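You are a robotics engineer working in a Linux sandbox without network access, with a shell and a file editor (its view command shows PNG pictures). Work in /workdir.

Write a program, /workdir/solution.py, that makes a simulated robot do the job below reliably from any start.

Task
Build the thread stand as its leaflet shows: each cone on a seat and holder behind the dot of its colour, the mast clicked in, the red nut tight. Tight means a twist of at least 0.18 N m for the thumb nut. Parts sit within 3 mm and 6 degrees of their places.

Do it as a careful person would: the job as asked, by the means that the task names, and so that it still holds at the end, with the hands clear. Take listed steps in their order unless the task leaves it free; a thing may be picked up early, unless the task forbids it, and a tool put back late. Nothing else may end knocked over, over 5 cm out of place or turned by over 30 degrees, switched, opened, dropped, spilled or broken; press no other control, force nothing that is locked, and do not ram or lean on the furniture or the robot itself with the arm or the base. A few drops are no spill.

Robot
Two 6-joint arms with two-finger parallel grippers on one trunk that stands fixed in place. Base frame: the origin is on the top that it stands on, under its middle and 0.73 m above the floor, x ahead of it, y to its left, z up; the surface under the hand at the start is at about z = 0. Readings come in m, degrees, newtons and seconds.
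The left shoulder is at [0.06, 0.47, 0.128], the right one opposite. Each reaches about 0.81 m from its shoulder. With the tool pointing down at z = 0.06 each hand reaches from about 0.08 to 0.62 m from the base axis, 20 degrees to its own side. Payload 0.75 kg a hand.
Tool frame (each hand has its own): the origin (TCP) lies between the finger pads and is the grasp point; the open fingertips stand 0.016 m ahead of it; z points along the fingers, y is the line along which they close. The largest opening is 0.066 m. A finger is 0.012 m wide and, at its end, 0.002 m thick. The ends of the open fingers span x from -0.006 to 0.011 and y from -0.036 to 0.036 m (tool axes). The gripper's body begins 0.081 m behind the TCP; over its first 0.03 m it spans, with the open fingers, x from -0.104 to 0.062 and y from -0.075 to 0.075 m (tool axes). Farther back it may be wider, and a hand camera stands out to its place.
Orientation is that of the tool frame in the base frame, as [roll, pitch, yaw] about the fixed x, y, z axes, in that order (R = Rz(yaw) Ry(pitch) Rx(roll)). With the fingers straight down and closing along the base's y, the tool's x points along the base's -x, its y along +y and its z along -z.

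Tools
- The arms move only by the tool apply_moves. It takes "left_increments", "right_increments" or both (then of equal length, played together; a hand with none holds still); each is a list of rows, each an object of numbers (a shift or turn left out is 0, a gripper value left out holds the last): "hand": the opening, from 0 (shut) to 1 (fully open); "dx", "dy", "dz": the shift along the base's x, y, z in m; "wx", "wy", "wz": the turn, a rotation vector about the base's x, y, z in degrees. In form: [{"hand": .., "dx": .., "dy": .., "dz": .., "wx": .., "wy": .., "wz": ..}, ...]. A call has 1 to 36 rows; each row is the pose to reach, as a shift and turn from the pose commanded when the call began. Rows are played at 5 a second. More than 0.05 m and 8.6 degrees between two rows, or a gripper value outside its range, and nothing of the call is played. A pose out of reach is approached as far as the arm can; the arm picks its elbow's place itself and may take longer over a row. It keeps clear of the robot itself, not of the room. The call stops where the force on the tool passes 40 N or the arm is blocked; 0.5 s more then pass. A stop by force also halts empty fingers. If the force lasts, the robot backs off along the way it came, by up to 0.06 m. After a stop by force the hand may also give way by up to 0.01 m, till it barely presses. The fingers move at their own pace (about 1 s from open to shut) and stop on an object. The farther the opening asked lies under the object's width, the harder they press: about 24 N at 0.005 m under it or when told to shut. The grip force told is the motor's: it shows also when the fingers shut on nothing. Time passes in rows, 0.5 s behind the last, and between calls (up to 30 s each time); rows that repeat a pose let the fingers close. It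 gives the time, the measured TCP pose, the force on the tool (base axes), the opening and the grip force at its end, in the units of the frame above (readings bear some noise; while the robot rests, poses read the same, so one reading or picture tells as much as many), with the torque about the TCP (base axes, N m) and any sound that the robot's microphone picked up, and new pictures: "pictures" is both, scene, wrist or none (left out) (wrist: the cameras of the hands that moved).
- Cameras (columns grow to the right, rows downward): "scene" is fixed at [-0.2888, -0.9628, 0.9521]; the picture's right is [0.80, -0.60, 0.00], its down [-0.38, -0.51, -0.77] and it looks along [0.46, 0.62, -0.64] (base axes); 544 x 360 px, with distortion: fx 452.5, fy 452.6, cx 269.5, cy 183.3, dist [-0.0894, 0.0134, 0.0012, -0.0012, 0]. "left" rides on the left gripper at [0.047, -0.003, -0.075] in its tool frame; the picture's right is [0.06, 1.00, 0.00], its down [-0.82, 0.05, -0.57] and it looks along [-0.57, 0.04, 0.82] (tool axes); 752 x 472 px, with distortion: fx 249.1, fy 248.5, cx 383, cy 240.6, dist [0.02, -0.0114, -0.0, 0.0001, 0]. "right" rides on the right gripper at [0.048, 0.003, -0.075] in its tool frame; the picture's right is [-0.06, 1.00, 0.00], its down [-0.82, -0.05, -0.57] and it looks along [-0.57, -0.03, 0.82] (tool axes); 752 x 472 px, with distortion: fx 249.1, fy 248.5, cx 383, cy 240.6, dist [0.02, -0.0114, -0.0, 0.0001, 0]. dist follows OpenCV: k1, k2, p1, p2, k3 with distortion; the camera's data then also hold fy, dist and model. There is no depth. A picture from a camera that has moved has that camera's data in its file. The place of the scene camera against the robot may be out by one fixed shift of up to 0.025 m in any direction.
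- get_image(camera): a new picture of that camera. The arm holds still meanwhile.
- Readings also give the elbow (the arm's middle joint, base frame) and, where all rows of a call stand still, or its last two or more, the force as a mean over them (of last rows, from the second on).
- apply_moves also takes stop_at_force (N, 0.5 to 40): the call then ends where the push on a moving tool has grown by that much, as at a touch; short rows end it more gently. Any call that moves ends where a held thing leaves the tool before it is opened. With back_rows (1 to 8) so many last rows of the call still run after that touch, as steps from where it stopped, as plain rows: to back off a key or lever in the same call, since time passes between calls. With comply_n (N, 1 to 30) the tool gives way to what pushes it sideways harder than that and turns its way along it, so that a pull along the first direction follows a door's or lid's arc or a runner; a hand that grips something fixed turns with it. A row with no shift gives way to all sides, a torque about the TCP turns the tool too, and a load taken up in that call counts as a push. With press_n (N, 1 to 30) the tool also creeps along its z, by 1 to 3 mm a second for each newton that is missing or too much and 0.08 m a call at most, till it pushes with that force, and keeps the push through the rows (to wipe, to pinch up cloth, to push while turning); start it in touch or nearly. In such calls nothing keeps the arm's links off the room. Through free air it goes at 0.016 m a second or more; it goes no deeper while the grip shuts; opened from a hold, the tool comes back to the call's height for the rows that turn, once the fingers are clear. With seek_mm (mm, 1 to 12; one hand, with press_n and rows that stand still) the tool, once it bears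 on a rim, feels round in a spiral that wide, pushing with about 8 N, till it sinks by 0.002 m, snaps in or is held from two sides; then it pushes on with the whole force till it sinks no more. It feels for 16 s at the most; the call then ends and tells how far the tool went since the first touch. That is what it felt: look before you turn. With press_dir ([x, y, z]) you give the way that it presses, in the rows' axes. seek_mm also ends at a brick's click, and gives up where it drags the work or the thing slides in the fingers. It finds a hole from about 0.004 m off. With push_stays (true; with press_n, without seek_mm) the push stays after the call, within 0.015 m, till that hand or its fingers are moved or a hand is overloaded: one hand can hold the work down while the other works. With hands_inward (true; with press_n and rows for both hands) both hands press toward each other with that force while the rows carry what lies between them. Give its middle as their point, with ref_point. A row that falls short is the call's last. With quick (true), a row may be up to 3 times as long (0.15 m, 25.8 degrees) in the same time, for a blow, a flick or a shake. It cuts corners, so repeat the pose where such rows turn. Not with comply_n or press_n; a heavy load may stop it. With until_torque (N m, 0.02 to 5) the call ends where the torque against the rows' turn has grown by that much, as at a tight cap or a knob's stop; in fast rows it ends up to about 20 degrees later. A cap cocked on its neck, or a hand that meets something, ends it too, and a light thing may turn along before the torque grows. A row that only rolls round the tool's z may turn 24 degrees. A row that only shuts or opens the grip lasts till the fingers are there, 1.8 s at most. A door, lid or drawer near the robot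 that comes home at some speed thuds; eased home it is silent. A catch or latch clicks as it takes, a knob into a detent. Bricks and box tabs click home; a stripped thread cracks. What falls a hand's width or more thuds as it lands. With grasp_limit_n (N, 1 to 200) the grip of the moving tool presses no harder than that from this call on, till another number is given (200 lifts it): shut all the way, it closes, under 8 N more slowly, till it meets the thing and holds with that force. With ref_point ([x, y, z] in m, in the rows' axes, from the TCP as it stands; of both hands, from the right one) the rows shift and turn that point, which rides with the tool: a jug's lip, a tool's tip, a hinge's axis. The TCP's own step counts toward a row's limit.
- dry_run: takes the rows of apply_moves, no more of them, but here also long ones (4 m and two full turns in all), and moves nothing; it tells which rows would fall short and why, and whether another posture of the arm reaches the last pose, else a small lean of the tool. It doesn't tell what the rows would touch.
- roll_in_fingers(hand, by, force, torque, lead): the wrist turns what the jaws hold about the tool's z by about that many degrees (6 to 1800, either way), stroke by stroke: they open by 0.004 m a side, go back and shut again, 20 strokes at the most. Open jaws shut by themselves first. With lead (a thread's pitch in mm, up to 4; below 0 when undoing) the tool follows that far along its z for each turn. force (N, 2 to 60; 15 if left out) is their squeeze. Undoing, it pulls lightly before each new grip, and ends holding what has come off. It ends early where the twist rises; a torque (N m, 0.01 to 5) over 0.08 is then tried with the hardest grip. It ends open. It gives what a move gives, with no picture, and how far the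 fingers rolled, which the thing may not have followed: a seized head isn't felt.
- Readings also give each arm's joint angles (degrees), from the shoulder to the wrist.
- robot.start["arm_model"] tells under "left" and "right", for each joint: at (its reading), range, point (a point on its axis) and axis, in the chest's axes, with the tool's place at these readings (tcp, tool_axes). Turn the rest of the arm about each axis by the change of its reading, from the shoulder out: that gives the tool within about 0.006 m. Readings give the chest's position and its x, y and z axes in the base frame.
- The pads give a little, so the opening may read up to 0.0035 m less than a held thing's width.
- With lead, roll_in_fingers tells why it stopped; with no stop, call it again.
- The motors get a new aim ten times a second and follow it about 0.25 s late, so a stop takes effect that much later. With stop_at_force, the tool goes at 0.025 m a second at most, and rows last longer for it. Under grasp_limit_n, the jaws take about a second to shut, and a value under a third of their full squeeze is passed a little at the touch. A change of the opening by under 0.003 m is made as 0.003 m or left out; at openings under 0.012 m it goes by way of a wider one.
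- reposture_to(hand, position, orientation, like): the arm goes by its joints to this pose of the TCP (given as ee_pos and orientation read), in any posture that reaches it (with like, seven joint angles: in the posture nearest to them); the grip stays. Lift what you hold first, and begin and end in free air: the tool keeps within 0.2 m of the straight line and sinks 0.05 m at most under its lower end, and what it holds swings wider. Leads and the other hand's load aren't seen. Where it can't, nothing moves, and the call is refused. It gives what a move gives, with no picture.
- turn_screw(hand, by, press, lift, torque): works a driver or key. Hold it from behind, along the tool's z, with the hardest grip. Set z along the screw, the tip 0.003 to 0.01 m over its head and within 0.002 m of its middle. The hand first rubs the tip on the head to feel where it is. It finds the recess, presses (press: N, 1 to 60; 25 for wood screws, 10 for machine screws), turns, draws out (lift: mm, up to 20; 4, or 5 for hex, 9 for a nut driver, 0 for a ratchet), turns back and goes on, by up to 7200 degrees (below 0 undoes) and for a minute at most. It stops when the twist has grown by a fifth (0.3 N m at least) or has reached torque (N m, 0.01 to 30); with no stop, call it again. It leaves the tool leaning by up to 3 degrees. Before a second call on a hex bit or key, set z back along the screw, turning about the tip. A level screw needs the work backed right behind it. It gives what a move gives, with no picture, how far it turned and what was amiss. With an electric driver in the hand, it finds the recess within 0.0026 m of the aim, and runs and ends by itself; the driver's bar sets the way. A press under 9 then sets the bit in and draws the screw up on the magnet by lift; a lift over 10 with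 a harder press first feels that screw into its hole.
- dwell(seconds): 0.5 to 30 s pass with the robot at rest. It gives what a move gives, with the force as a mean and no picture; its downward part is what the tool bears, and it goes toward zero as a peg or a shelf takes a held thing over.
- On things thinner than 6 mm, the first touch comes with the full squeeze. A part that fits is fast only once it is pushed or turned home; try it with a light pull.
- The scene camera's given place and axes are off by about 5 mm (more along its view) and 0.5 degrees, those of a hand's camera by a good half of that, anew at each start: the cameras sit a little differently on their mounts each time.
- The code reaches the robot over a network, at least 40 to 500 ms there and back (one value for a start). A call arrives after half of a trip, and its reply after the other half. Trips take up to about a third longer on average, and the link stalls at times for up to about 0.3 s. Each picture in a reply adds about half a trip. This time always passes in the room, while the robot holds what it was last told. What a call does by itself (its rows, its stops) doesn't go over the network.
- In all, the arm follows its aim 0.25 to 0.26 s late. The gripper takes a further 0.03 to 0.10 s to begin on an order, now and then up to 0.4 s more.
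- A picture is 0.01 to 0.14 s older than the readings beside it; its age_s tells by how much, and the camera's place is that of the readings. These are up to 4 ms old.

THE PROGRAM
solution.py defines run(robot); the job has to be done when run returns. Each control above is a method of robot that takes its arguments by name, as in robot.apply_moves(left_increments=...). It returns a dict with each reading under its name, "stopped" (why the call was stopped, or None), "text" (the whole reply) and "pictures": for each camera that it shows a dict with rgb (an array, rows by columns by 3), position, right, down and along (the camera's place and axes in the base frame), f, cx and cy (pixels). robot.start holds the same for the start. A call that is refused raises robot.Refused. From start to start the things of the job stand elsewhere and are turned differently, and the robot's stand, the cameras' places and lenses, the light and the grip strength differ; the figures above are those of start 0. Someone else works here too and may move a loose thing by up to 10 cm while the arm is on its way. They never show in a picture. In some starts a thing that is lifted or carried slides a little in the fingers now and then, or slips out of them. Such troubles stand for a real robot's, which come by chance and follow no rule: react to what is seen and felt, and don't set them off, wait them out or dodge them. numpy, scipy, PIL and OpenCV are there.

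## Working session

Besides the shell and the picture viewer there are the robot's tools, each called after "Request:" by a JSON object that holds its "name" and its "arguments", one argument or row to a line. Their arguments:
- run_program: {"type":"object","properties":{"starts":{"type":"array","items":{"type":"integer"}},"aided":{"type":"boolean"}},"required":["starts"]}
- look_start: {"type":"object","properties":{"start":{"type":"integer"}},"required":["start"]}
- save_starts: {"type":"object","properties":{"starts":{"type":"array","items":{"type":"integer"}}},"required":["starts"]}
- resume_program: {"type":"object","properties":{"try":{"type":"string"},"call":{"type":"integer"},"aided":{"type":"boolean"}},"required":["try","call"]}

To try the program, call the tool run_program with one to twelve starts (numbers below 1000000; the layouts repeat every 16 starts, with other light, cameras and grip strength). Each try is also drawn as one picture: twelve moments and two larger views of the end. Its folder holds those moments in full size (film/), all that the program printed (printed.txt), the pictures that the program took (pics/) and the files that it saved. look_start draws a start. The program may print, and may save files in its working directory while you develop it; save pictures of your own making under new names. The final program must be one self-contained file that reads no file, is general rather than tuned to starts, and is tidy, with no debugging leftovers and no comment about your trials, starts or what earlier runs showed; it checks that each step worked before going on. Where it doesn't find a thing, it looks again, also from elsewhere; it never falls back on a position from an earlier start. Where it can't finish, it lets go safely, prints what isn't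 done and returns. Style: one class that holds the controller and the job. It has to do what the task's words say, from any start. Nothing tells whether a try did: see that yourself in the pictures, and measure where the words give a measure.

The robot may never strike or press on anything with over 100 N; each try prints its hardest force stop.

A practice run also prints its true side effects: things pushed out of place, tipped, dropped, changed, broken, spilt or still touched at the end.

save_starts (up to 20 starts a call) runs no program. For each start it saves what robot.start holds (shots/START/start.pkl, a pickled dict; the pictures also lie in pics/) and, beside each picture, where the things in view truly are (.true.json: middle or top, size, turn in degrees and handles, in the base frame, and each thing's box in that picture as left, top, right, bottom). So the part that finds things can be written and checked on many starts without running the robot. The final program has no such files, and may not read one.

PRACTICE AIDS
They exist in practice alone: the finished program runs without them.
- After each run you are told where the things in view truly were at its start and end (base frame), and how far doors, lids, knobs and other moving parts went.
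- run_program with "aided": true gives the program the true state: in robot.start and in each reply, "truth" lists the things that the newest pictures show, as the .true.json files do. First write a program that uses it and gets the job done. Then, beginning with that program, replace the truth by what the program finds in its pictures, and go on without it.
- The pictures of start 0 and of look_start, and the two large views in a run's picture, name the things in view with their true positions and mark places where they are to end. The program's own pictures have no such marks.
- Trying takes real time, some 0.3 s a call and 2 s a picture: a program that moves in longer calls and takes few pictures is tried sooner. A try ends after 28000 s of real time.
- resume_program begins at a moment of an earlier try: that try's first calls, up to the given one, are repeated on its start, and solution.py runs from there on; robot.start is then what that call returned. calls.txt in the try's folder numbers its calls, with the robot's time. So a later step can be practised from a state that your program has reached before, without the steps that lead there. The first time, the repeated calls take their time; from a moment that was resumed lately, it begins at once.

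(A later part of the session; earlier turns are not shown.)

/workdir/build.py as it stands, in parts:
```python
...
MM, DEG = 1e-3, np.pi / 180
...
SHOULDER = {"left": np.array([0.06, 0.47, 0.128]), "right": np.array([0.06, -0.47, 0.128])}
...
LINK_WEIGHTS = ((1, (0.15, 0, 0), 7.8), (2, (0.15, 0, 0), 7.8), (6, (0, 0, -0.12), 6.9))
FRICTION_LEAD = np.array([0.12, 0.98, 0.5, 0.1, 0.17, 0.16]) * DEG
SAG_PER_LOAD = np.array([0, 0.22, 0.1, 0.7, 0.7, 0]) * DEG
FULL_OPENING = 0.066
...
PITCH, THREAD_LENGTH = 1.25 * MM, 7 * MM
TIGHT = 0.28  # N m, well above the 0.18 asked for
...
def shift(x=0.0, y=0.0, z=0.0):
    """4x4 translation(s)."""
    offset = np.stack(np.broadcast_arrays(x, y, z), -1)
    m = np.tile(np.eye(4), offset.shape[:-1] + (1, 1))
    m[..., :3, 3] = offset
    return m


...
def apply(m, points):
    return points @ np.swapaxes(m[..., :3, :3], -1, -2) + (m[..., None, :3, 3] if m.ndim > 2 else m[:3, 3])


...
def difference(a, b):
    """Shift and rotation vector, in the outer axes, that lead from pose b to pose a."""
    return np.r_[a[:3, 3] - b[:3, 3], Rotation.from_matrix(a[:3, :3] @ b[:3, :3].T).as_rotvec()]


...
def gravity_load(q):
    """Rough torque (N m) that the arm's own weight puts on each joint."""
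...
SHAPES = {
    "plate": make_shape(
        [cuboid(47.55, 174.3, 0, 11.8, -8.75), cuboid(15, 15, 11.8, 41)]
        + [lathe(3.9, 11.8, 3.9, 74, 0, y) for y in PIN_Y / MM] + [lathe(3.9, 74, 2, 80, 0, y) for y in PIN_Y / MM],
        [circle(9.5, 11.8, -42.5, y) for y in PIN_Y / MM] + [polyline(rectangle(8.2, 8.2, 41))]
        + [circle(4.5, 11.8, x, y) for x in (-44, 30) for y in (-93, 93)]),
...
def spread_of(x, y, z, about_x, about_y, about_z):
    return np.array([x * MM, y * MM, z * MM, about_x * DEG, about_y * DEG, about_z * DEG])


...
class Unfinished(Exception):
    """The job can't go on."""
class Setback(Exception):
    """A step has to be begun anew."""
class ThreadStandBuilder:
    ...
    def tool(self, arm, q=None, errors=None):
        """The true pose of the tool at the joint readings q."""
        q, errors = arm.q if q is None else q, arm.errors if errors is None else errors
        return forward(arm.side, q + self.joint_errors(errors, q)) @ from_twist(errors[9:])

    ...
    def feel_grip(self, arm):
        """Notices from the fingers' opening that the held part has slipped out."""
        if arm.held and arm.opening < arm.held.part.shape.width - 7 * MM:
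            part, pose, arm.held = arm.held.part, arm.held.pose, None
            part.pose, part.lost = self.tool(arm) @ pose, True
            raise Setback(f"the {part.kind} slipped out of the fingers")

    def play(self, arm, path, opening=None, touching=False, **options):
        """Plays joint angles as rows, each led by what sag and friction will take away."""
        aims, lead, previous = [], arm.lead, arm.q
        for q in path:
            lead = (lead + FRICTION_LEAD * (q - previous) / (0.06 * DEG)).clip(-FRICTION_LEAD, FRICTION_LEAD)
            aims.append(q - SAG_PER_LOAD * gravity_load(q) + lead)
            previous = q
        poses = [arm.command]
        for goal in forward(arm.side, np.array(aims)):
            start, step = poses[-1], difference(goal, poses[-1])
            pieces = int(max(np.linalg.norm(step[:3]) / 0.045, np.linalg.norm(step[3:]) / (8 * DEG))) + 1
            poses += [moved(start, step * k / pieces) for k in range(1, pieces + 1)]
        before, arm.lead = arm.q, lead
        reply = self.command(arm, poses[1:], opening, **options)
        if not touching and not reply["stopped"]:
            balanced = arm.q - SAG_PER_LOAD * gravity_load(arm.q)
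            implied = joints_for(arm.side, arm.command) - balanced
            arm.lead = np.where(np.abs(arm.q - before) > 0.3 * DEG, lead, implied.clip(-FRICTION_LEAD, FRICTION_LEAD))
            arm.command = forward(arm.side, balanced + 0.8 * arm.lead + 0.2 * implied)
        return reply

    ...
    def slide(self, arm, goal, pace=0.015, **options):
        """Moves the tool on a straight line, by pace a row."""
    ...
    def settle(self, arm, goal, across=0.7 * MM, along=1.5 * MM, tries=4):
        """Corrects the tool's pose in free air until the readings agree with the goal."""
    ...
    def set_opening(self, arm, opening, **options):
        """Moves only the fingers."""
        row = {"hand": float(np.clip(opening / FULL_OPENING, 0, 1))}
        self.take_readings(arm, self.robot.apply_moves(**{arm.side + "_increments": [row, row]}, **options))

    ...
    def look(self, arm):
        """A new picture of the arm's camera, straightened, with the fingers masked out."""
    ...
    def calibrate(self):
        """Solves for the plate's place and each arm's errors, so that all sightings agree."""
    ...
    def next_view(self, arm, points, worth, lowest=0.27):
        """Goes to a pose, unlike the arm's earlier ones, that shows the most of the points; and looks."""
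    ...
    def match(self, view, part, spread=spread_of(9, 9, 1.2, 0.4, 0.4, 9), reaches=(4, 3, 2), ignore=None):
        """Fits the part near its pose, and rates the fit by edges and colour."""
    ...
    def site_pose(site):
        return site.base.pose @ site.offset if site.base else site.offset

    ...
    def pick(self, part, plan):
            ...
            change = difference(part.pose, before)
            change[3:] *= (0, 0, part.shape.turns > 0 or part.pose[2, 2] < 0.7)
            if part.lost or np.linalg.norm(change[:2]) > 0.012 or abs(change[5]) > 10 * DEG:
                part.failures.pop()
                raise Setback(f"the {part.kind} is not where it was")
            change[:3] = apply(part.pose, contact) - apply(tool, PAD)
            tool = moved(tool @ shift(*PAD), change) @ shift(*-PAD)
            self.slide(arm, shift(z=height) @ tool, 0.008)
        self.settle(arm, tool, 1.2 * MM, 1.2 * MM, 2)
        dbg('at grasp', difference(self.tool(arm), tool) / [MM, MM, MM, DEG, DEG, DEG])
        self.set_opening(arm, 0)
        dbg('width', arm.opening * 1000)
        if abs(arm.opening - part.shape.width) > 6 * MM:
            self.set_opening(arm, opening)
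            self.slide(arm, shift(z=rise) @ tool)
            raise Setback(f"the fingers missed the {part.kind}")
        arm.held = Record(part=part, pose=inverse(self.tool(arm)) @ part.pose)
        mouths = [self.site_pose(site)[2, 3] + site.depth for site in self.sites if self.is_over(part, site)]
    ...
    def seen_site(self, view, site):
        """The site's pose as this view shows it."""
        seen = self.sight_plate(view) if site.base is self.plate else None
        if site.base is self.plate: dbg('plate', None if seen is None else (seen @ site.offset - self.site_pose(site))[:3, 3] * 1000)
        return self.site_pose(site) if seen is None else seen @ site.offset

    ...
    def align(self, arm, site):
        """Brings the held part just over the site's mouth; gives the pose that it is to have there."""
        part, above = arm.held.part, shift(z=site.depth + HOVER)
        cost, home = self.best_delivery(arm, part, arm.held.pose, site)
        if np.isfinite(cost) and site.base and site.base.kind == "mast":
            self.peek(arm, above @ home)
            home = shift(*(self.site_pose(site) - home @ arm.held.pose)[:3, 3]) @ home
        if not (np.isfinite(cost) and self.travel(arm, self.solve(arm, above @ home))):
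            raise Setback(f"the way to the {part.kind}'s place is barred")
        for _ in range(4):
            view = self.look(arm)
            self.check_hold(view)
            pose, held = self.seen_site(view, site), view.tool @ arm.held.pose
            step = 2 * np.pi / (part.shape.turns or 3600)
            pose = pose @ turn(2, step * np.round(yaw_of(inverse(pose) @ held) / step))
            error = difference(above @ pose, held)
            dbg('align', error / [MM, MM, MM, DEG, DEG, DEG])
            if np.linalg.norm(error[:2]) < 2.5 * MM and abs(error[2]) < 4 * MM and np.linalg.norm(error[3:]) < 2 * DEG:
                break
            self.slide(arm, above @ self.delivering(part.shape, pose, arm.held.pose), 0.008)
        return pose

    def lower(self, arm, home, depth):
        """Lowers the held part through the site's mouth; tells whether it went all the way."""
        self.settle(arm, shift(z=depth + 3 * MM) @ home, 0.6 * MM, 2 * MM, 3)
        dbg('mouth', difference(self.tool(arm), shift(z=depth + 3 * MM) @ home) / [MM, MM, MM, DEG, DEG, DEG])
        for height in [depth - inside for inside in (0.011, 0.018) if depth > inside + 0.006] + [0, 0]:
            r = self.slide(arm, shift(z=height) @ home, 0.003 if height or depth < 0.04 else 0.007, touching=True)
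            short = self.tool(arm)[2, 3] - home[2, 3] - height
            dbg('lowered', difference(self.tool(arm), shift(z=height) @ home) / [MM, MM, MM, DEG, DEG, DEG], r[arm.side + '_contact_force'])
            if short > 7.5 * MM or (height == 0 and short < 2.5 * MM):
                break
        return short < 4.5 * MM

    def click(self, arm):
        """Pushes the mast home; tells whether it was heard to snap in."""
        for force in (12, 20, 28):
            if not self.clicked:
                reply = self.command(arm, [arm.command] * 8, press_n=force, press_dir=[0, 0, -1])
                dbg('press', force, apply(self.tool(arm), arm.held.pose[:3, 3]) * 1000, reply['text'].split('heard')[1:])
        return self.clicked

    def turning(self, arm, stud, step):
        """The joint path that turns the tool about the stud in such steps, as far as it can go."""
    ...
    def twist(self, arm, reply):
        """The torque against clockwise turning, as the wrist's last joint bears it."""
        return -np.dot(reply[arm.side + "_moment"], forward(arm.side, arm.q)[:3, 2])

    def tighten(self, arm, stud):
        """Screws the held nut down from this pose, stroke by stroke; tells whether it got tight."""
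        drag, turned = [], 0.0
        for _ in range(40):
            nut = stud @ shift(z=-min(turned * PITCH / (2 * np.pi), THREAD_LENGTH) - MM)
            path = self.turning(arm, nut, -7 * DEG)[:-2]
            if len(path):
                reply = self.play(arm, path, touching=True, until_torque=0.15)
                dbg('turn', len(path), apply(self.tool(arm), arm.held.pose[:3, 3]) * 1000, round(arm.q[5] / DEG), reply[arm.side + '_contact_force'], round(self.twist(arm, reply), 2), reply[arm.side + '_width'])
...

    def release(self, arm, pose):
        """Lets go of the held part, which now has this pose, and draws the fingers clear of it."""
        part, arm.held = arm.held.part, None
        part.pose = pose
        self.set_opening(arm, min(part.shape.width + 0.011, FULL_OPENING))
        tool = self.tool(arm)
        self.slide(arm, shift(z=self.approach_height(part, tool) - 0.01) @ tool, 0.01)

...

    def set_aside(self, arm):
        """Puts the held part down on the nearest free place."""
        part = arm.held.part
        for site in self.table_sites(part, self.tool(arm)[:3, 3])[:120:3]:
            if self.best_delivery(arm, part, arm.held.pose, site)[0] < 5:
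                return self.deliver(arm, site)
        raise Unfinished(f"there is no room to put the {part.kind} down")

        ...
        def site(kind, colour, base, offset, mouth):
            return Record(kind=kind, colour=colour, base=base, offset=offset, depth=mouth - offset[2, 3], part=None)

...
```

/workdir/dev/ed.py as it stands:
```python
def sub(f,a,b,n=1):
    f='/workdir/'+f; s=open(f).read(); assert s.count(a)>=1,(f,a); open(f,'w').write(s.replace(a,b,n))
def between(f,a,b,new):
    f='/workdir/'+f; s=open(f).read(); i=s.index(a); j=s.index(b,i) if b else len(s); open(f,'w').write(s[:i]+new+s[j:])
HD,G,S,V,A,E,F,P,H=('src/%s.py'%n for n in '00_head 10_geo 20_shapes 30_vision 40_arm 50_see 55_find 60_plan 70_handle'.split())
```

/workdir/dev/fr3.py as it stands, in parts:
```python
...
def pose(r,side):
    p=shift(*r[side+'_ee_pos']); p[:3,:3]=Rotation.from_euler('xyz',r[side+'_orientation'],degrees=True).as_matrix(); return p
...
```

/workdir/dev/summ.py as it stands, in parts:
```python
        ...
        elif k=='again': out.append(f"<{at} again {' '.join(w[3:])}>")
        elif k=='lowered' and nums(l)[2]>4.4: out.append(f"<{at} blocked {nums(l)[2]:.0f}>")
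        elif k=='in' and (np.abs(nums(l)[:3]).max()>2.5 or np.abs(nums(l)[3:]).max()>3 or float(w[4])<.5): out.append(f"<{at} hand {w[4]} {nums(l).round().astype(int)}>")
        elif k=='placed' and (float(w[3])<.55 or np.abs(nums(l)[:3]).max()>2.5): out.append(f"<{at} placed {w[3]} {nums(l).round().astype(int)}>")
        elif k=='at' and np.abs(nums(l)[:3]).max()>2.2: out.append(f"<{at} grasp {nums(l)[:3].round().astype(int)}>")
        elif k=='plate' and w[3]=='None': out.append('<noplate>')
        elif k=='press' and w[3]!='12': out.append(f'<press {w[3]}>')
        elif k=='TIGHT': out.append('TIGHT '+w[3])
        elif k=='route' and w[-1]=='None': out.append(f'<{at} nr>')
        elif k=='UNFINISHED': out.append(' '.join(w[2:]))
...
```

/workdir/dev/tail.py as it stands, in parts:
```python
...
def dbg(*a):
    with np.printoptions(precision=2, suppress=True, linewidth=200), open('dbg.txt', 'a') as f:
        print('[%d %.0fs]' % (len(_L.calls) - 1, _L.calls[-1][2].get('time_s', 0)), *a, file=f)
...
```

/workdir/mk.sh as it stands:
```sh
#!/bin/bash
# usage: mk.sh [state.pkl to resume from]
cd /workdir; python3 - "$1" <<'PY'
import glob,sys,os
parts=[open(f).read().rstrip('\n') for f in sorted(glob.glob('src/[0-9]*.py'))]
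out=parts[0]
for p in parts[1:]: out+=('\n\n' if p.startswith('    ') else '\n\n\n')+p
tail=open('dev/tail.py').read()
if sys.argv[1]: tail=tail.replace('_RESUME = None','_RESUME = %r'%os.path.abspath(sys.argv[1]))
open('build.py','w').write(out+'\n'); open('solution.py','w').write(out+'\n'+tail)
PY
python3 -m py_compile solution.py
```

```bash
cd /workdir/dev && python3 - <<'EOF'
from ed import *
sub(HD,'''FRICTION_LEAD = np.array([0.12, 0.98, 0.5, 0.1, 0.17, 0.16]) * DEG
SAG_PER_LOAD = np.array([0, 0.22, 0.1, 0.7, 0.7, 0]) * DEG''','''FRICTION_LEAD = np.array([0.14, 0.42, 0.42, 0.1, 0.16, 0.14]) * DEG
LEAD_PER_LOAD = np.array([0, 0.12, 0, 0, 0, 0]) * DEG
SAG_PER_LOAD = np.array([0, 0.21, 0.1, 0.7, 0.7, 0]) * DEG''')
s=open('/workdir/'+G).read()
open('/workdir/'+G,'w').write(s.rstrip('\n')+'''


def friction(q):
    """How far each joint's aim has to lead it before it moves."""
    return FRICTION_LEAD + LEAD_PER_LOAD * np.abs(gravity_load(q))
''')
sub(A,'''            lead = (lead + FRICTION_LEAD * (q - previous) / (0.06 * DEG)).clip(-FRICTION_LEAD, FRICTION_LEAD)
''','''            most = friction(q)
            lead = (lead + most * (q - previous) / (0.06 * DEG)).clip(-most, most)
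''')
sub(A,'implied.clip(-FRICTION_LEAD, FRICTION_LEAD))','implied.clip(-most, most))')
between(H,"        for height in [depth - inside","    def click",'''        give = np.clip(0.05 * ((home[:3, 3] - SHOULDER[arm.side])[:2] ** 2).sum(), 6.5 * MM, 15 * MM)
        aim = max(depth - 0.011, 0)
        while True:
            r = self.slide(arm, shift(z=aim) @ home, 0.007 if aim == 0 and depth > 0.04 else 0.003, touching=True)
            level = self.tool(arm)[2, 3] - home[2, 3]
            dbg('lowered', difference(self.tool(arm), shift(z=aim) @ home) / [MM, MM, MM, DEG, DEG, DEG], round(aim * 1000), r[arm.side + '_contact_force'])
            if level < 2.5 * MM or level - aim > give:
                if level > np.clip(0.6 * depth, 4.5 * MM, 7.5 * MM): dbg('BLOCKED', round(level * 1000))
                return level < np.clip(0.6 * depth, 4.5 * MM, 7.5 * MM)
            aim = 0 if aim > 0 and level < depth - 0.007 else aim - 0.005

''')
sub(H,'''        """Lowers the held part through the site's mouth; tells whether it went all the way."""''','''        """Lowers the held part through the site's mouth; tells whether it went all the way.

        The part counts as blocked where the arm trails its aim by more than it gives under a light push.
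        """''')
sub(H,'''        self.settle(arm, tool, 1.2 * MM, 1.2 * MM, 2)
''','''        if not self.settle(arm, tool, 1.6 * MM, 1.8 * MM, 2):
            self.settle(arm, tool, 2.5 * MM, 3 * MM, 3)
''')
sub(H,"for force in (12, 20, 28):","for force in (15, 22, 29):")
between(H,'''        view = self.look(arm)
        part.pose = pose = self.seen_site''','''    def set_aside''','''        part.failures = []
        if not self.sits(arm, part, site):
            part.lost = True
            raise Setback(f"the {part.kind} does not sit in its place")
        if not fast:
            raise Unfinished("the nut does not get tight")
        if site.kind != "table":
            part.placed, site.part = True, part
            if site.base is self.plate:
                self.calibrate()

    def sits(self, arm, part, site):
        """Looks whether the part sits on the site; in doubt, also from elsewhere."""
        across = 3 if site.kind == "table" else 0.6
        for attempt in range(3):
            view = self.next_view(arm, part.pose[None, :3, 3], np.ones(1)) if attempt else self.look(arm)
            part.pose = pose = self.seen_site(view, site)
            fit = self.match(view, part, spread_of(across, across, 4, 0.2, 0.2, 2), (8, 5, 3, 2))
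            dbg('placed', round(fit.quality, 2), difference(fit.pose, pose) / [MM, MM, MM, DEG, DEG, DEG])
            part.pose = self.site_pose(site)
            if fit.quality > 0.4 and abs(fit.pose[2, 3] - pose[2, 3]) < 4 * MM:
                return True
        return False

''')
sub('dev/summ.py',"""        elif k=='lowered' and nums(l)[2]>4.4: out.append(f"<{at} blocked {nums(l)[2]:.0f}>")""","""        elif k=='BLOCKED': out.append(f"<{at} blocked {w[3]}>")""")
sub('dev/summ.py',"w[3]!='12'","w[3]!='15'")
sub('dev/summ.py',">2.2: out",">2.6: out")
sub('dev/summ.py',"out.append(f'<{at} nr>')","out.append('nr')")
sub('dev/summ.py',"out.append('<noplate>')","out.append('np')")
# tighten: accept the twist that the fingers can give
between(H,'    def tighten(','    def release','''    def wring(self, arm, nut, drag):
        """Turns the seated nut on in small steps; gives the greatest twist that it bore beyond the drag."""
        twists = [0, 0]
        for q in self.turning(arm, nut, -3 * DEG)[:8]:
            twists.append(self.twist(arm, self.play(arm, [q, q], touching=True)) - drag)
            dbg('tight', round(twists[-1], 2), round(arm.q[5] / DEG))
            if min(twists[-2:]) > TIGHT:
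                break
        return np.minimum(twists[1:], twists[:-1]).max()

    def turn_back(self, arm, nut):
        """Lets go of the nut, turns the hand back as far as it goes and grips anew."""
        self.set_opening(arm, SHAPES["nut"].width + 0.012)
        path = self.turning(arm, nut, 7 * DEG)
        if len(path):
            self.play(arm, path)
            self.settle(arm, self.tool(arm, path[-1]), 0.8 * MM, 2 * MM, 2)
        self.set_opening(arm, 0)
        self.feel_grip(arm)

    def tighten(self, arm, stud):
        """Screws the held nut down from this pose, stroke by stroke; tells whether it got tight."""
        drag, twists, lead = [], [0], 0.0
        for _ in range(45):
            nut = stud @ shift(z=-min(lead, THREAD_LENGTH) - MM)
            path = self.turning(arm, nut, -7 * DEG)[:-2]
            if len(path):
                reply = self.play(arm, path, touching=True, until_torque=0.15)
                dbg('turn', len(path), apply(self.tool(arm), arm.held.pose[:3, 3]) * 1000, round(arm.q[5] / DEG), reply[arm.side + '_contact_force'], round(self.twist(arm, reply), 2), reply[arm.side + '_width'])
                if reply["stopped"]:
                    twists.append(self.wring(arm, nut, np.median(drag or [0.07])))
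                else:
                    drag.append(self.twist(arm, reply))
                    lead += 7 * DEG * len(path) * PITCH / (2 * np.pi)
            if max(twists) > TIGHT or sum(twist > 0.8 * TIGHT for twist in twists) > 2:
                return True
            if lead > 2.2 * THREAD_LENGTH:
                break
            self.turn_back(arm, nut)
        return False

''')
EOF
cd .. && ./mk.sh && grep -n "sight_mast" src/*.py
```

```text
src/70_handle.py:92:    def sight_mast(self, view):
src/70_handle.py:109:                return self.sight_mast(self.look(arm))
```

Request:
{"name": "run_program", "arguments": {
  "starts": [5,6,7,8,9,10],
  "aided": true
}}

```text
start 5: the program ran to its end; ended at 833 s after 409 calls; force stops 0; side effects: none; picture: runs/020_start5/film.png
truly, at the start (base frame, m): cone seat middle [0.306, 0.051, 0.006], turned -105.0 degrees; cone holder middle [0.116, 0.01, 0.021], turned -76.0 degrees; overlock thread cone middle [0.292, -0.531, 0.054], turned -95.0 degrees; cone seat middle [0.386, 0.162, 0.006], turned -109.0 degrees; cone holder middle [0.219, 0.037, 0.021], turned -120.0 degrees; overlock thread cone middle [0.525, -0.508, 0.054], turned 167.0 degrees; cone seat middle [0.387, 0.063, 0.006], turned -96.0 degrees; cone holder middle [0.192, -0.055, 0.021], turned -116.0 degrees; overlock thread cone middle [0.295, -0.383, 0.054], turned -113.0 degrees; cone seat middle [0.49, 0.121, 0.006], turned -116.0 degrees; cone holder middle [0.23, -0.126, 0.021], turned -75.0 degrees; overlock thread cone middle [0.38, -0.457, 0.054], turned -88.0 degrees; thread guide bar middle [0.306, -0.149, 0.006], turned -92.0 degrees; square mast middle [0.154, -0.343, 0.111], turned -109.0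 degrees; thumb nut middle [0.193, -0.254, 0.008], turned -77.0 degrees; pivot pin middle [0.405, 0.299, 0.03], turned -90.0 degrees
truly, at the end (base frame, m): cone seat middle [0.41, -0.314, 0.018], turned -90.0 degrees; overlock thread cone middle [0.41, -0.045, 0.077], turned -35.0 degrees; cone seat middle [0.41, -0.045, 0.018], turned -129.0 degrees; overlock thread cone middle [0.411, -0.127, 0.077], turned -148.0 degrees; cone seat middle [0.41, -0.232, 0.018], turned -95.0 degrees; overlock thread cone middle [0.411, -0.23, 0.077], turned -98.0 degrees; cone seat middle [0.41, -0.127, 0.018], turned -175.0 degrees; overlock thread cone middle [0.409, -0.315, 0.077], turned -59.0 degrees; thread guide bar middle [0.41, -0.18, 0.183], turned -90.0 degrees; square mast middle [0.41, -0.18, 0.113], turned -180.0 degrees; mast block middle [0.154, -0.343, 0.02], turned -109.0 degrees; tool stand middle [0.405, 0.325, 0.023], turned -90.0 degrees
The thread stand is built.
real 522 cpu 34

start 6: the program ran to its end; ended at 996 s after 476 calls; force stops 0; side effects: none; picture: runs/020_start6/film.png
truly, at the start (base frame, m): cone seat middle [0.31, 0.196, 0.006], turned -86.0 degrees; cone holder middle [0.182, 0.211, 0.021], turned -57.0 degrees; overlock thread cone middle [0.354, -0.448, 0.054], turned -112.0 degrees; cone seat middle [0.365, 0.281, 0.006], turned -107.0 degrees; cone holder middle [0.155, 0.085, 0.021], turned -64.0 degrees; overlock thread cone middle [0.493, -0.457, 0.054], turned -59.0 degrees; cone seat middle [0.387, 0.152, 0.006], turned -84.0 degrees; cone holder middle [0.238, 0.062, 0.021], turned -96.0 degrees; overlock thread cone middle [0.299, -0.355, 0.054], turned -104.0 degrees; cone seat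 middle [0.584, 0.235, 0.006], turned -103.0 degrees; cone holder middle [0.185, -0.036, 0.021], turned -101.0 degrees; overlock thread cone middle [0.422, -0.336, 0.054], turned -123.0 degrees; thread guide bar middle [0.298, -0.041, 0.006], turned -87.0 degrees; brass collar middle [0.109, -0.069, 0.005], turned -43.0 degrees; thumb nut middle [0.264, -0.265, 0.008], turned -92.0 degrees; thread stand leaflet middle [0.61, -0.104, 0.133], turned -86.0 degrees
truly, at the end (base frame, m): cone seat middle [0.41, -0.214, 0.018], turned -144.0 degrees; cone holder middle [0.41, 0.055, 0.044], turned -44.0 degrees; overlock thread cone middle [0.411, 0.055, 0.077], turned -77.0 degrees; cone seat middle [0.41, 0.055, 0.018], turned -122.0 degrees; overlock thread cone middle [0.41, -0.029, 0.077], turned 1.0 degrees; cone seat middle [0.41, -0.131, 0.018], turned -127.0 degrees; cone holder middle [0.41, -0.132, 0.044], turned -80.0 degrees; overlock thread cone middle [0.411, -0.131, 0.077], turned -88.0 degrees; cone seat middle [0.411, -0.028, 0.018], turned -141.0 degrees; cone holder middle [0.41, -0.214, 0.044], turned -144.0 degrees; overlock thread cone middle [0.409, -0.215, 0.077], turned -107.0 degrees; thread guide bar middle [0.41, -0.08, 0.183], turned -90.0 degrees; brass collar middle [0.41, -0.08, 0.194], turned -42.0 degrees; square mast middle [0.41, -0.08, 0.113], turned -90.0 degrees; thumb nut middle [0.41, -0.08, 0.207], turned -116.0 degrees; press ram middle [0.405, 0.449, 0.054], turned -90.0 degrees
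Starting the step anew: the seat is not where it was.
Starting the step anew: the cone slipped out of the fingers.
The thread stand is built.
real 626 cpu 41

start 7: the program ran to its end; ended at 817 s after 394 calls; force stops 0; side effects: none; picture: runs/020_start7/film.png
truly, at the start (base frame, m): cone seat middle [0.315, 0.05, 0.006], turned -89.0 degrees; overlock thread cone middle [0.396, -0.537, 0.054], turned -80.0 degrees; cone seat middle [0.37, 0.159, 0.006], turned -53.0 degrees; cone holder middle [0.202, 0.041, 0.021], turned -89.0 degrees; overlock thread cone middle [0.541, -0.533, 0.054], turned -116.0 degrees; cone seat middle [0.466, 0.035, 0.006], turned -102.0 degrees; cone holder middle [0.226, -0.017, 0.021], turned -124.0 degrees; overlock thread cone middle [0.341, -0.393, 0.054], turned -102.0 degrees; cone seat middle [0.56, 0.124, 0.006], turned -80.0 degrees; cone holder middle [0.182, -0.128, 0.021], turned -111.0 degrees; overlock thread cone middle [0.445, -0.42, 0.054], turned -74.0 degrees; thread guide bar middle [0.303, -0.144, 0.006], turned -92.0 degrees; brass collar middle [0.482, -0.356, 0.005], turned -71.0 degrees; square mast middle [0.257, -0.408, 0.111], turned -76.0 degrees; thumb nut middle [0.225, -0.185, 0.008], turned -13.0 degrees; pivot pin middle [0.405, 0.299, 0.03], turned -90.0 degrees
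truly, at the end (base frame, m): cone seat middle [0.41, -0.231, 0.018], turned -74.0 degrees; cone holder middle [0.41, -0.231, 0.044], turned -103.0 degrees; overlock thread cone middle [0.41, -0.045, 0.077], turned -5.0 degrees; cone seat middle [0.41, -0.046, 0.018], turned -85.0 degrees; cone holder middle [0.41, -0.045, 0.044], turned -119.0 degrees; overlock thread cone middle [0.411, -0.128, 0.077], turned -71.0 degrees; cone seat middle [0.411, -0.314, 0.018], turned -177.0 degrees; cone holder middle [0.41, -0.127, 0.044], turned -124.0 degrees; overlock thread cone middle [0.411, -0.231, 0.077], turned -87.0 degrees; cone seat middle [0.41, -0.127, 0.018], turned -65.0 degrees; cone holder middle [0.41, -0.314, 0.044], turned -141.0 degrees; overlock thread cone middle [0.41, -0.315, 0.077], turned -59.0 degrees; thread guide bar middle [0.41, -0.18, 0.183], turned -90.0 degrees; brass collar middle [0.41, -0.18, 0.194], turned -71.0 degrees; square mast middle [0.41, -0.18, 0.113], turned -90.0 degrees; thumb nut middle [0.41, -0.18, 0.207], turned -64.0 degrees
The thread stand is built.
real 528 cpu 46

start 8: the program ran to its end; ended at 824 s after 386 calls; force stops 0; side effects: none; picture: runs/020_start8/film.png
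truly, at the start (base frame, m): cone seat middle [0.337, 0.0, 0.006], turned -74.0 degrees; cone holder middle [0.301, 0.117, 0.021], turned -58.0 degrees; overlock thread cone middle [0.329, -0.57, 0.054], turned -69.0 degrees; cone seat middle [0.376, 0.099, 0.006], turned -115.0 degrees; cone holder middle [0.228, -0.026, 0.021], turned -126.0 degrees; overlock thread cone middle [0.438, -0.572, 0.054], turned -57.0 degrees; cone seat middle [0.469, 0.018, 0.006], turned -112.0 degrees; cone holder middle [0.162, -0.142, 0.021], turned -53.0 degrees; overlock thread cone middle [0.343, -0.482, 0.054], turned -107.0 degrees; cone seat middle [0.482, 0.148, 0.006], turned 147.0 degrees; cone holder middle [0.304, -0.162, 0.021], turned -122.0 degrees; overlock thread cone middle [0.469, -0.486, 0.054], turned -98.0 degrees; thread guide bar middle [0.099, -0.262, 0.006], turned 93.0 degrees; brass collar middle [0.483, -0.414, 0.005], turned 57.0 degrees; square mast middle [0.22, -0.461, 0.111], turned -59.0 degrees; thumb nut middle [0.291, -0.313, 0.008], turned 168.0 degrees
truly, at the end (base frame, m): cone seat middle [0.411, -0.364, 0.018], turned -104.0 degrees; overlock thread cone middle [0.41, -0.096, 0.077], turned 21.0 degrees; cone seat middle [0.41, -0.178, 0.018], turned -100.0 degrees; overlock thread cone middle [0.41, -0.178, 0.077], turned -12.0 degrees; cone seat middle [0.41, -0.282, 0.018], turned -96.0 degrees; overlock thread cone middle [0.411, -0.281, 0.077], turned -78.0 degrees; cone seat middle [0.411, -0.096, 0.018], turned 65.0 degrees; cone holder middle [0.411, -0.364, 0.044], turned -153.0 degrees; overlock thread cone middle [0.41, -0.364, 0.077], turned -68.0 degrees; thread guide bar middle [0.41, -0.23, 0.183], turned 90.0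 degrees; brass collar middle [0.41, -0.23, 0.194], turned -169.0 degrees; square mast middle [0.41, -0.23, 0.113], turned -90.0 degrees; thumb nut middle [0.41, -0.23, 0.207], turned 134.0 degrees; mast block middle [0.219, -0.462, 0.02], turned -58.0 degrees; return spring middle [0.26, 0.425, 0.013], turned -90.0 degrees; press lever middle [0.325, 0.31, 0.015], turned -90.0 degrees
The thread stand is built.
real 512 cpu 40

start 9: the program ran to its end; ended at 755 s after 381 calls; force stops 0; side effects: none; picture: runs/020_start9/film.png
truly, at the start (base frame, m): cone seat middle [0.321, 0.101, 0.006], turned -95.0 degrees; cone holder middle [0.203, 0.124, 0.021], turned -85.0 degrees; overlock thread cone middle [0.399, -0.495, 0.054], turned -91.0 degrees; cone seat middle [0.396, 0.234, 0.006], turned -93.0 degrees; cone holder middle [0.174, -0.037, 0.021], turned -122.0 degrees; overlock thread cone middle [0.604, -0.392, 0.054], turned -104.0 degrees; cone seat middle [0.415, 0.091, 0.006], turned -87.0 degrees; cone holder middle [0.212, 0.036, 0.021], turned -106.0 degrees; overlock thread cone middle [0.366, -0.393, 0.054], turned -68.0 degrees; cone seat middle [0.516, 0.207, 0.006], turned 90.0 degrees; cone holder middle [0.21, -0.126, 0.021], turned -85.0 degrees; overlock thread cone middle [0.472, -0.412, 0.054], turned -98.0 degrees; thread guide bar middle [0.308, -0.132, 0.006], turned -90.0 degrees; brass collar middle [0.154, -0.165, 0.005], turned 144.0 degrees; square mast middle [0.241, -0.374, 0.111], turned -97.0 degrees; thumb nut middle [0.227, -0.187, 0.008], turned -83.0 degrees
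truly, at the end (base frame, m): cone seat middle [0.41, -0.182, 0.018], turned -109.0 degrees; cone holder middle [0.41, 0.004, 0.044], turned -56.0 degrees; overlock thread cone middle [0.41, 0.003, 0.077], turned -47.0 degrees; cone seat middle [0.41, 0.004, 0.018], turned -138.0 degrees; overlock thread cone middle [0.41, -0.078, 0.077], turned -75.0 degrees; cone seat middle [0.411, -0.264, 0.018], turned 3.0 degrees; overlock thread cone middle [0.41, -0.181, 0.077], turned -38.0 degrees; cone seat middle [0.41, -0.079, 0.018], turned 44.0 degrees; cone holder middle [0.41, -0.264, 0.044], turned -116.0 degrees; overlock thread cone middle [0.41, -0.264, 0.077], turned -82.0 degrees; thread guide bar middle [0.41, -0.13, 0.183], turned -90.0 degrees; brass collar middle [0.41, -0.13, 0.194], turned 157.0 degrees; square mast middle [0.41, -0.13, 0.113], turned -90.0 degrees; thumb nut middle [0.41, -0.13, 0.207], turned -78.0 degrees; mast block middle [0.241, -0.374, 0.02], turned -97.0 degrees; press ram middle [0.405, 0.399, 0.054], turned -90.0 degrees
The thread stand is built.
real 503 cpu 41

start 10: the program ran to its end; ended at 852 s after 410 calls; force stops 0; side effects: none; picture: runs/020_start10/film.png
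truly, at the start (base frame, m): cone seat middle [0.355, 0.149, 0.006], turned -91.0 degrees; cone holder middle [0.168, 0.082, 0.021], turned -122.0 degrees; overlock thread cone middle [0.362, -0.432, 0.054], turned -82.0 degrees; cone seat middle [0.314, 0.223, 0.006], turned -92.0 degrees; cone holder middle [0.265, 0.14, 0.021], turned -94.0 degrees; overlock thread cone middle [0.526, -0.439, 0.054], turned -128.0 degrees; cone seat middle [0.44, 0.159, 0.006], turned -95.0 degrees; cone holder middle [0.175, -0.01, 0.021], turned -100.0 degrees; overlock thread cone middle [0.369, -0.348, 0.054], turned -80.0 degrees; cone seat middle [0.469, 0.26, 0.006], turned -84.0 degrees; cone holder middle [0.243, -0.081, 0.021], turned -111.0 degrees; overlock thread cone middle [0.447, -0.32, 0.054], turned -88.0 degrees; thread guide bar middle [0.299, -0.045, 0.006], turned -88.0 degrees; brass collar middle [0.076, -0.139, 0.005], turned -39.0 degrees; square mast middle [0.268, -0.333, 0.111], turned -73.0 degrees; thumb nut middle [0.295, -0.251, 0.008], turned 117.0 degrees
truly, at the end (base frame, m): cone seat middle [0.41, -0.132, 0.018], turned -87.0 degrees; overlock thread cone middle [0.411, 0.053, 0.077], turned -52.0 degrees; cone seat middle [0.41, -0.028, 0.018], turned -76.0 degrees; cone holder middle [0.41, 0.054, 0.044], turned -93.0 degrees; overlock thread cone middle [0.41, -0.029, 0.077], turned -68.0 degrees; cone seat middle [0.41, -0.214, 0.018], turned -169.0 degrees; overlock thread cone middle [0.41, -0.131, 0.077], turned -50.0 degrees; cone seat middle [0.41, 0.055, 0.018], turned -113.0 degrees; cone holder middle [0.41, -0.214, 0.044], turned -140.0 degrees; overlock thread cone middle [0.41, -0.214, 0.077], turned -73.0 degrees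; thread guide bar middle [0.41, -0.08, 0.183], turned -91.0 degrees; square mast middle [0.41, -0.08, 0.113], turned -1.0 degrees; thumb nut middle [0.41, -0.08, 0.207], turned 61.0 degrees; mast block middle [0.267, -0.333, 0.02], turned -73.0 degrees; press ram middle [0.405, 0.449, 0.054], turned -90.0 degrees; palm knob middle [0.26, 0.505, 0.013], turned -90.0 degrees
The thread stand is built.
real 555 cpu 43
```

```bash
cd /workdir && cp build.py dev/build_020.py && python3 dev/summ.py 020; grep -B8 -A12 "slipped" runs/020_start6/dbg.txt | cut -c1-170
```

```text
020_start5 seL20 seL40 se30 se30 ho10 <135 placed 0.77 [0 0 3 0 0 0]> ho ho ho <190 placed 0.76 [1 0 3 0 0 0]> co10 co co co ma <press 22> ba20 co10 <315 again 0.92 [ 1.73 -5.27 0.42]> nu <403 the torque grew by the amount asked; the c> TIGHT True 

020_start6 seL seL20 <48 again 0.18 [46.62 31.76 0.8 ]> <48 SB the seat is not where it was> <50 again 0.86 [50.96 38.07 0.53]> seL20 seL10>t seL>t se se hoL ho10 ho10 ho <219 placed 0.89 [0 0 3 0 0 0]> co30 <229 the held thing left the tool; the commande> <229 SB the cone slipped out of the fingers> nr nr <231 again 0.84 [ -6.89 -34.56 -81.72]> co40 np np np co10 co co ma10 <press 22> ba10 co10 nu10 <456 the torque grew by the amount asked; the c> <470 the torque grew by the amount asked; the c> TIGHT True 

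020_start7 seL20 seL20>t se10 nr nr nr nr se10 se30 ho10 <144 placed 0.76 [0 0 3 0 0 0]> ho ho ho co10 co co-12 co ma ba10 co20 nu <326 again 0.65 [ 0.15 -0.3 0.06]> <388 the torque grew by the amount asked; the c> TIGHT True 

020_start8 seL30 se20 nr nr nr nr nr nr se20 se ho30 ho ho ho co co co co ma ba <276 hand 0.69 [ 1  0 -2  0 -4  1]> co-12 nu <378 the torque grew by the amount asked; the c> TIGHT True 

020_start9 seL10 seL30 se20 se30 nr nr hoL10 ho ho ho <188 placed 0.79 [0 1 3 0 0 0]> co20 co10 nr co co ma ba co10 nu <375 the torque grew by the amount asked; the c> TIGHT True 

020_start10 seL seL20 seL10>t se30 nr nr nr nr se hoL ho10 ho ho co30 np np co20 co co ma10 <press 22> ba20 co20 nu20 <404 the torque grew by the amount asked; the c> TIGHT True 

[219 424s] placed 0.89 [ 0.44  0.34  2.98 -0.07  0.11  0.02]
[219 424s] PLAN cone [ 348.57 -449.56] right 30 0.75 cone
[221 430s] locate cone 0.86 [-2.02 -0.16 -0.67 -0.14  0.79  1.18]
[223 433s] locate cone 0.85 [ 1.22 -0.36 -0.42 -0.2  -0.29 -0.  ]
[225 436s] at grasp [-0.31  0.15 -0.01  0.02  0.14 -0.04]
[226 438s] width 46.199999999999996
[228 440s] in hand 0.81 124 [-0.25 -0.66  0.33 -0.01 -0.24  0.01]
[229 443s] STOP apply_moves stopped in row 5 (right hand): the held thing left the tool; the commanded pose is now the measured one
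[229 443s] SETBACK the cone slipped out of the fingers
[229 443s] route 0.52s (0.016, 0.0) None
[229 443s] route 0.50s (0.016, 0.0) None
[231 450s] again 0.84 [ -6.89 -34.56 -81.72]
[231 450s] PLAN cone [ 351.53 -441.26] right 40 1.42 cone
[233 457s] locate cone 0.73 [-0.46 -0.38  0.15  0.37  0.6  -0.08]
[235 459s] locate cone 0.8 [-0.04 -0.41 -0.43 -0.17  0.09  0.29]
[237 463s] at grasp [-0.11 -0.8  -0.52  0.13 -0.06 -0.16]
[238 464s] width 45.1
[240 467s] in hand 0.68 130 [-0.8  -0.07  0.72  0.06 -0.8  -0.08]
[242 476s] in hand 0.69 124 [ 0.82  0.22  0.76  0.2   0.32 -0.33]
[242 476s] plate None
[242 476s] align [-1.85  3.82  3.32  0.48  0.21 -0.02]
```

View /workdir/runs/020_start5/film.png

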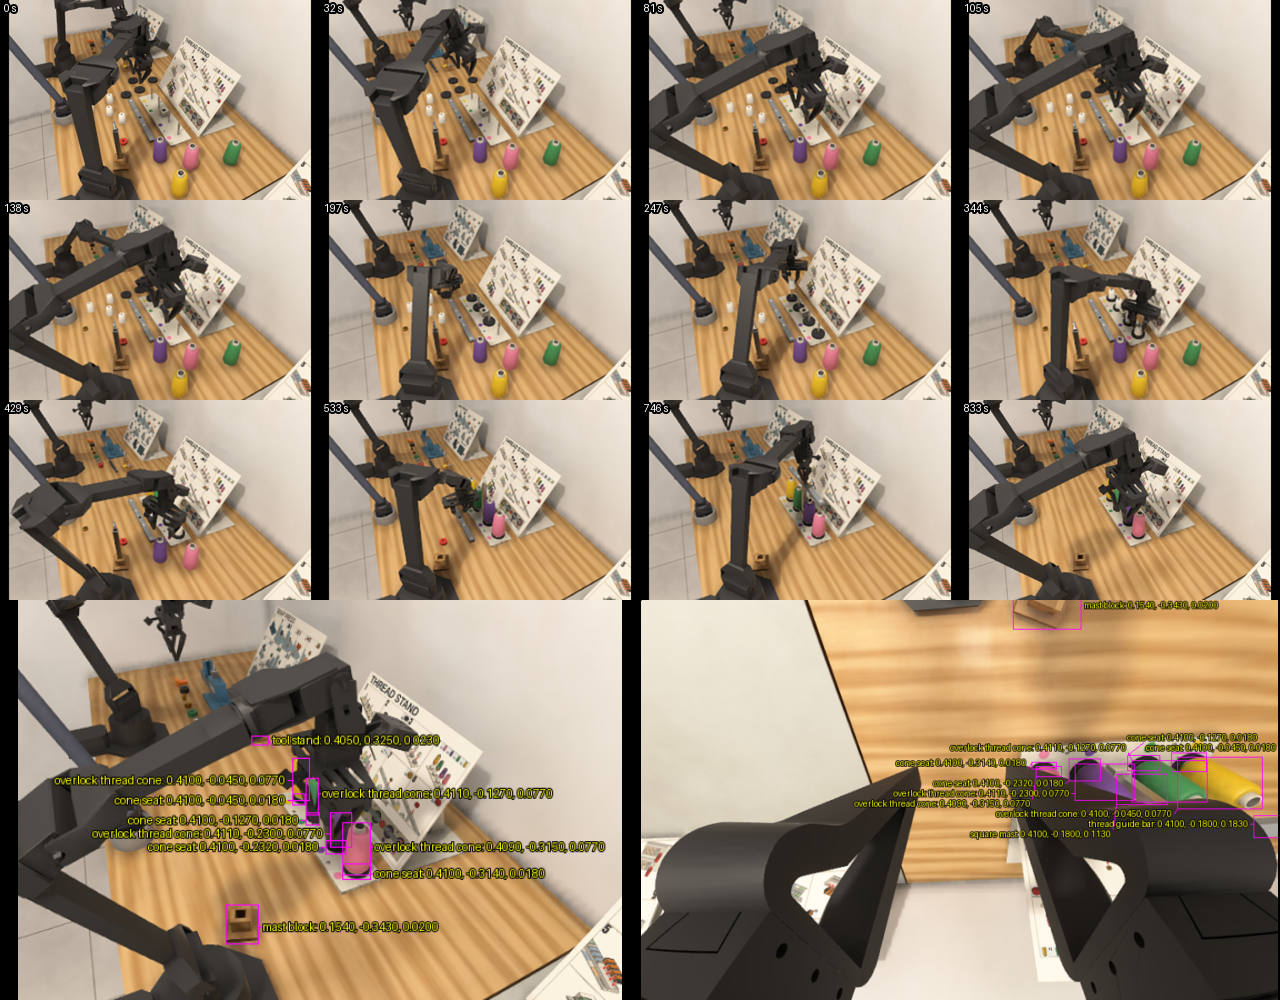

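```bash
cd /workdir && for d in runs/020*; do echo -n "$d turns=$(grep -c '] turn ' $d/dbg.txt) drag="; grep '] turn ' $d/dbg.txt | awk '{printf "%s ",$(NF-1)}'; echo; echo -n "    tight: ";  grep '] tight ' $d/dbg.txt | awk '{printf "%s@%s ",$4,$5}'; echo; done; cat > dev/stats.py <<'EOF'
import sys,glob,numpy as np,collections
np.set_printoptions(precision=2,suppress=True,linewidth=190)
D=collections.defaultdict(list)
for d in sum((glob.glob(f'/workdir/runs/{a}*') for a in sys.argv[1:]),[]):
    cur=None
    for l in open(d+'/dbg.txt'):
        w=l.split()
        if len(w)<4 or l[0]!='[': continue
        nums=lambda:[float(x) for x in l.split('[')[2].split(']')[0].split()]
        if w[2]=='PLAN': cur=w[3]+('>t' if w[-1]=='table' else '')
        if w[2]=='placed': D['placed',cur].append([float(w[3])]+nums()[:3])
        if w[2]=='locate': D['locate',cur.split('>')[0]].append([float(w[4])]+nums()[:3])
        if w[2]=='in': D['hand',cur.split('>')[0]].append([float(w[4])]+nums()[:3])
        if w[2]=='width': D['width',cur.split('>')[0]].append([float(w[3])]*4)
        if w[2]=='mast' and l.count('[')>1: D['mast',cur].append([float(w[3])]+nums()[:3])
for k in sorted(D):
    a=np.array(D[k]); print(*k,len(a),'q',np.percentile(a[:,0],[0,5,50,100]),*(() if k[0]=='width' else ('z',np.percentile(a[:,3],[0,50,100]),'xy95',np.percentile(np.hypot(a[:,1],a[:,2]),95).round(1))))
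EOF
python3 dev/stats.py 020
```

```text
runs/020_start10 turns=16 drag=0.02 -0.09 0.07 -0.08 -0.11 -0.08 -0.08 -0.04 -0.08 -0.05 -0.02 -0.04 -0.0 0.0 -0.02 -0.31 
    tight: 0.4@-30 0.57@-27 
runs/020_start5 turns=8 drag=0.06 0.02 0.01 0.08 0.02 0.1 0.05 -0.24 
    tight: 0.38@113 0.5@116 
runs/020_start6 turns=16 drag=0.07 0.02 0.02 0.11 0.07 0.08 0.05 -0.01 0.06 0.08 0.06 0.12 0.07 0.02 -0.1 -0.12 
    tight: 0.11@-72 0.1@-69 0.08@-67 0.12@-64 0.16@-61 0.24@-58 0.21@-55 0.15@-52 0.3@-87 0.42@-84 
runs/020_start7 turns=8 drag=0.04 0.07 0.08 0.03 0.08 0.04 0.1 -0.16 
    tight: 0.3@90 0.33@92 
runs/020_start8 turns=8 drag=0.08 0.08 0.04 0.03 0.04 0.06 0.08 -0.25 
    tight: 0.2@56 0.25@59 0.28@62 0.33@64 
runs/020_start9 turns=8 drag=0.03 0.04 0.02 0.06 0.08 0.05 0.1 -0.24 
    tight: 0.28@47 0.43@50 
hand bar 13 q [0.69 0.7  0.87 0.92] z [-2.26 -0.05  0.2 ] xy95 0.9
hand collar 12 q [0.64 0.66 0.72 0.92] z [-0.07  0.06  2.19] xy95 1.3
hand cone 52 q [0.68 0.74 0.86 0.92] z [-1.07  0.04  0.76] xy95 0.9
hand holder 53 q [0.72 0.77 0.9  0.98] z [-0.76 -0.07  0.6 ] xy95 1.1
hand mast 12 q [0.71 0.73 0.81 0.92] z [-0.19  0.06  1.12] xy95 0.7
hand nut 12 q [0.64 0.64 0.71 0.85] z [-0.12  0.2   0.4 ] xy95 0.7
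hand seat 63 q [0.75 0.8  0.89 1.  ] z [-0.53  0.07  0.49] xy95 1.4
locate bar 12 q [0.85 0.85 0.95 1.  ] z [-0.55 -0.16  0.27] xy95 1.0
locate collar 12 q [0.56 0.63 0.79 0.87] z [-1.98 -0.08  1.6 ] xy95 3.1
locate cone 50 q [0.73 0.8  0.92 0.99] z [-1.59  0.1   3.31] xy95 3.6
locate holder 48 q [0.73 0.74 0.81 0.91] z [-1.59 -0.07  3.2 ] xy95 2.5
locate mast 12 q [0.56 0.58 0.71 0.87] z [-0.1  -0.02  0.03] xy95 3.0
locate nut 12 q [0.63 0.66 0.79 0.89] z [-0.95 -0.07  1.67] xy95 1.8
locate seat 57 q [0.04 0.84 0.91 0.98] z [-3.43 -0.19  4.16] xy95 3.0
mast bar 6 q [0.7  0.71 0.74 0.85] z [-0.97  0.05  0.25] xy95 0.8
mast collar 6 q [0.81 0.82 0.91 0.96] z [0.15 0.41 2.05] xy95 0.9
mast nut 6 q [0.8  0.81 0.84 0.9 ] z [-0.17  0.19  0.78] xy95 0.7
placed bar 6 q [0.85 0.86 0.94 0.98] z [0.44 0.85 1.85] xy95 0.6
placed collar 6 q [0.59 0.62 0.79 0.86] z [-0.79 -0.07  0.28] xy95 0.7
placed cone 24 q [0.67 0.71 0.85 0.96] z [-1.76  0.39  2.09] xy95 1.5
placed holder 24 q [0.68 0.7  0.84 0.94] z [-0.75  1.33  3.16] xy95 0.7
placed mast 6 q [0.72 0.73 0.78 0.81] z [-1.97  1.94  2.5 ] xy95 0.4
placed nut 6 q [0.7  0.71 0.77 0.81] z [-1.18 -0.43  0.54] xy95 0.9
placed seat 24 q [0.76 0.78 0.88 0.94] z [-0.55 -0.13  0.48] xy95 0.9
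placed seat>t 4 q [0.73 0.75 0.88 0.89] z [-1.18 -0.58  0.06] xy95 1.6
width bar 6 q [21.5  21.5  21.55 21.6 ]
width collar 6 q [20.1  20.15 20.55 21.  ]
width cone 25 q [43.9  44.04 45.6  46.3 ]
width holder 24 q [29.  29.  29.7 30.4]
width mast 6 q [15.2  15.2  15.35 15.5 ]
width nut 6 q [30.   30.   30.05 30.7 ]
width seat 28 q [52.1  52.17 54.4  54.9 ]
```

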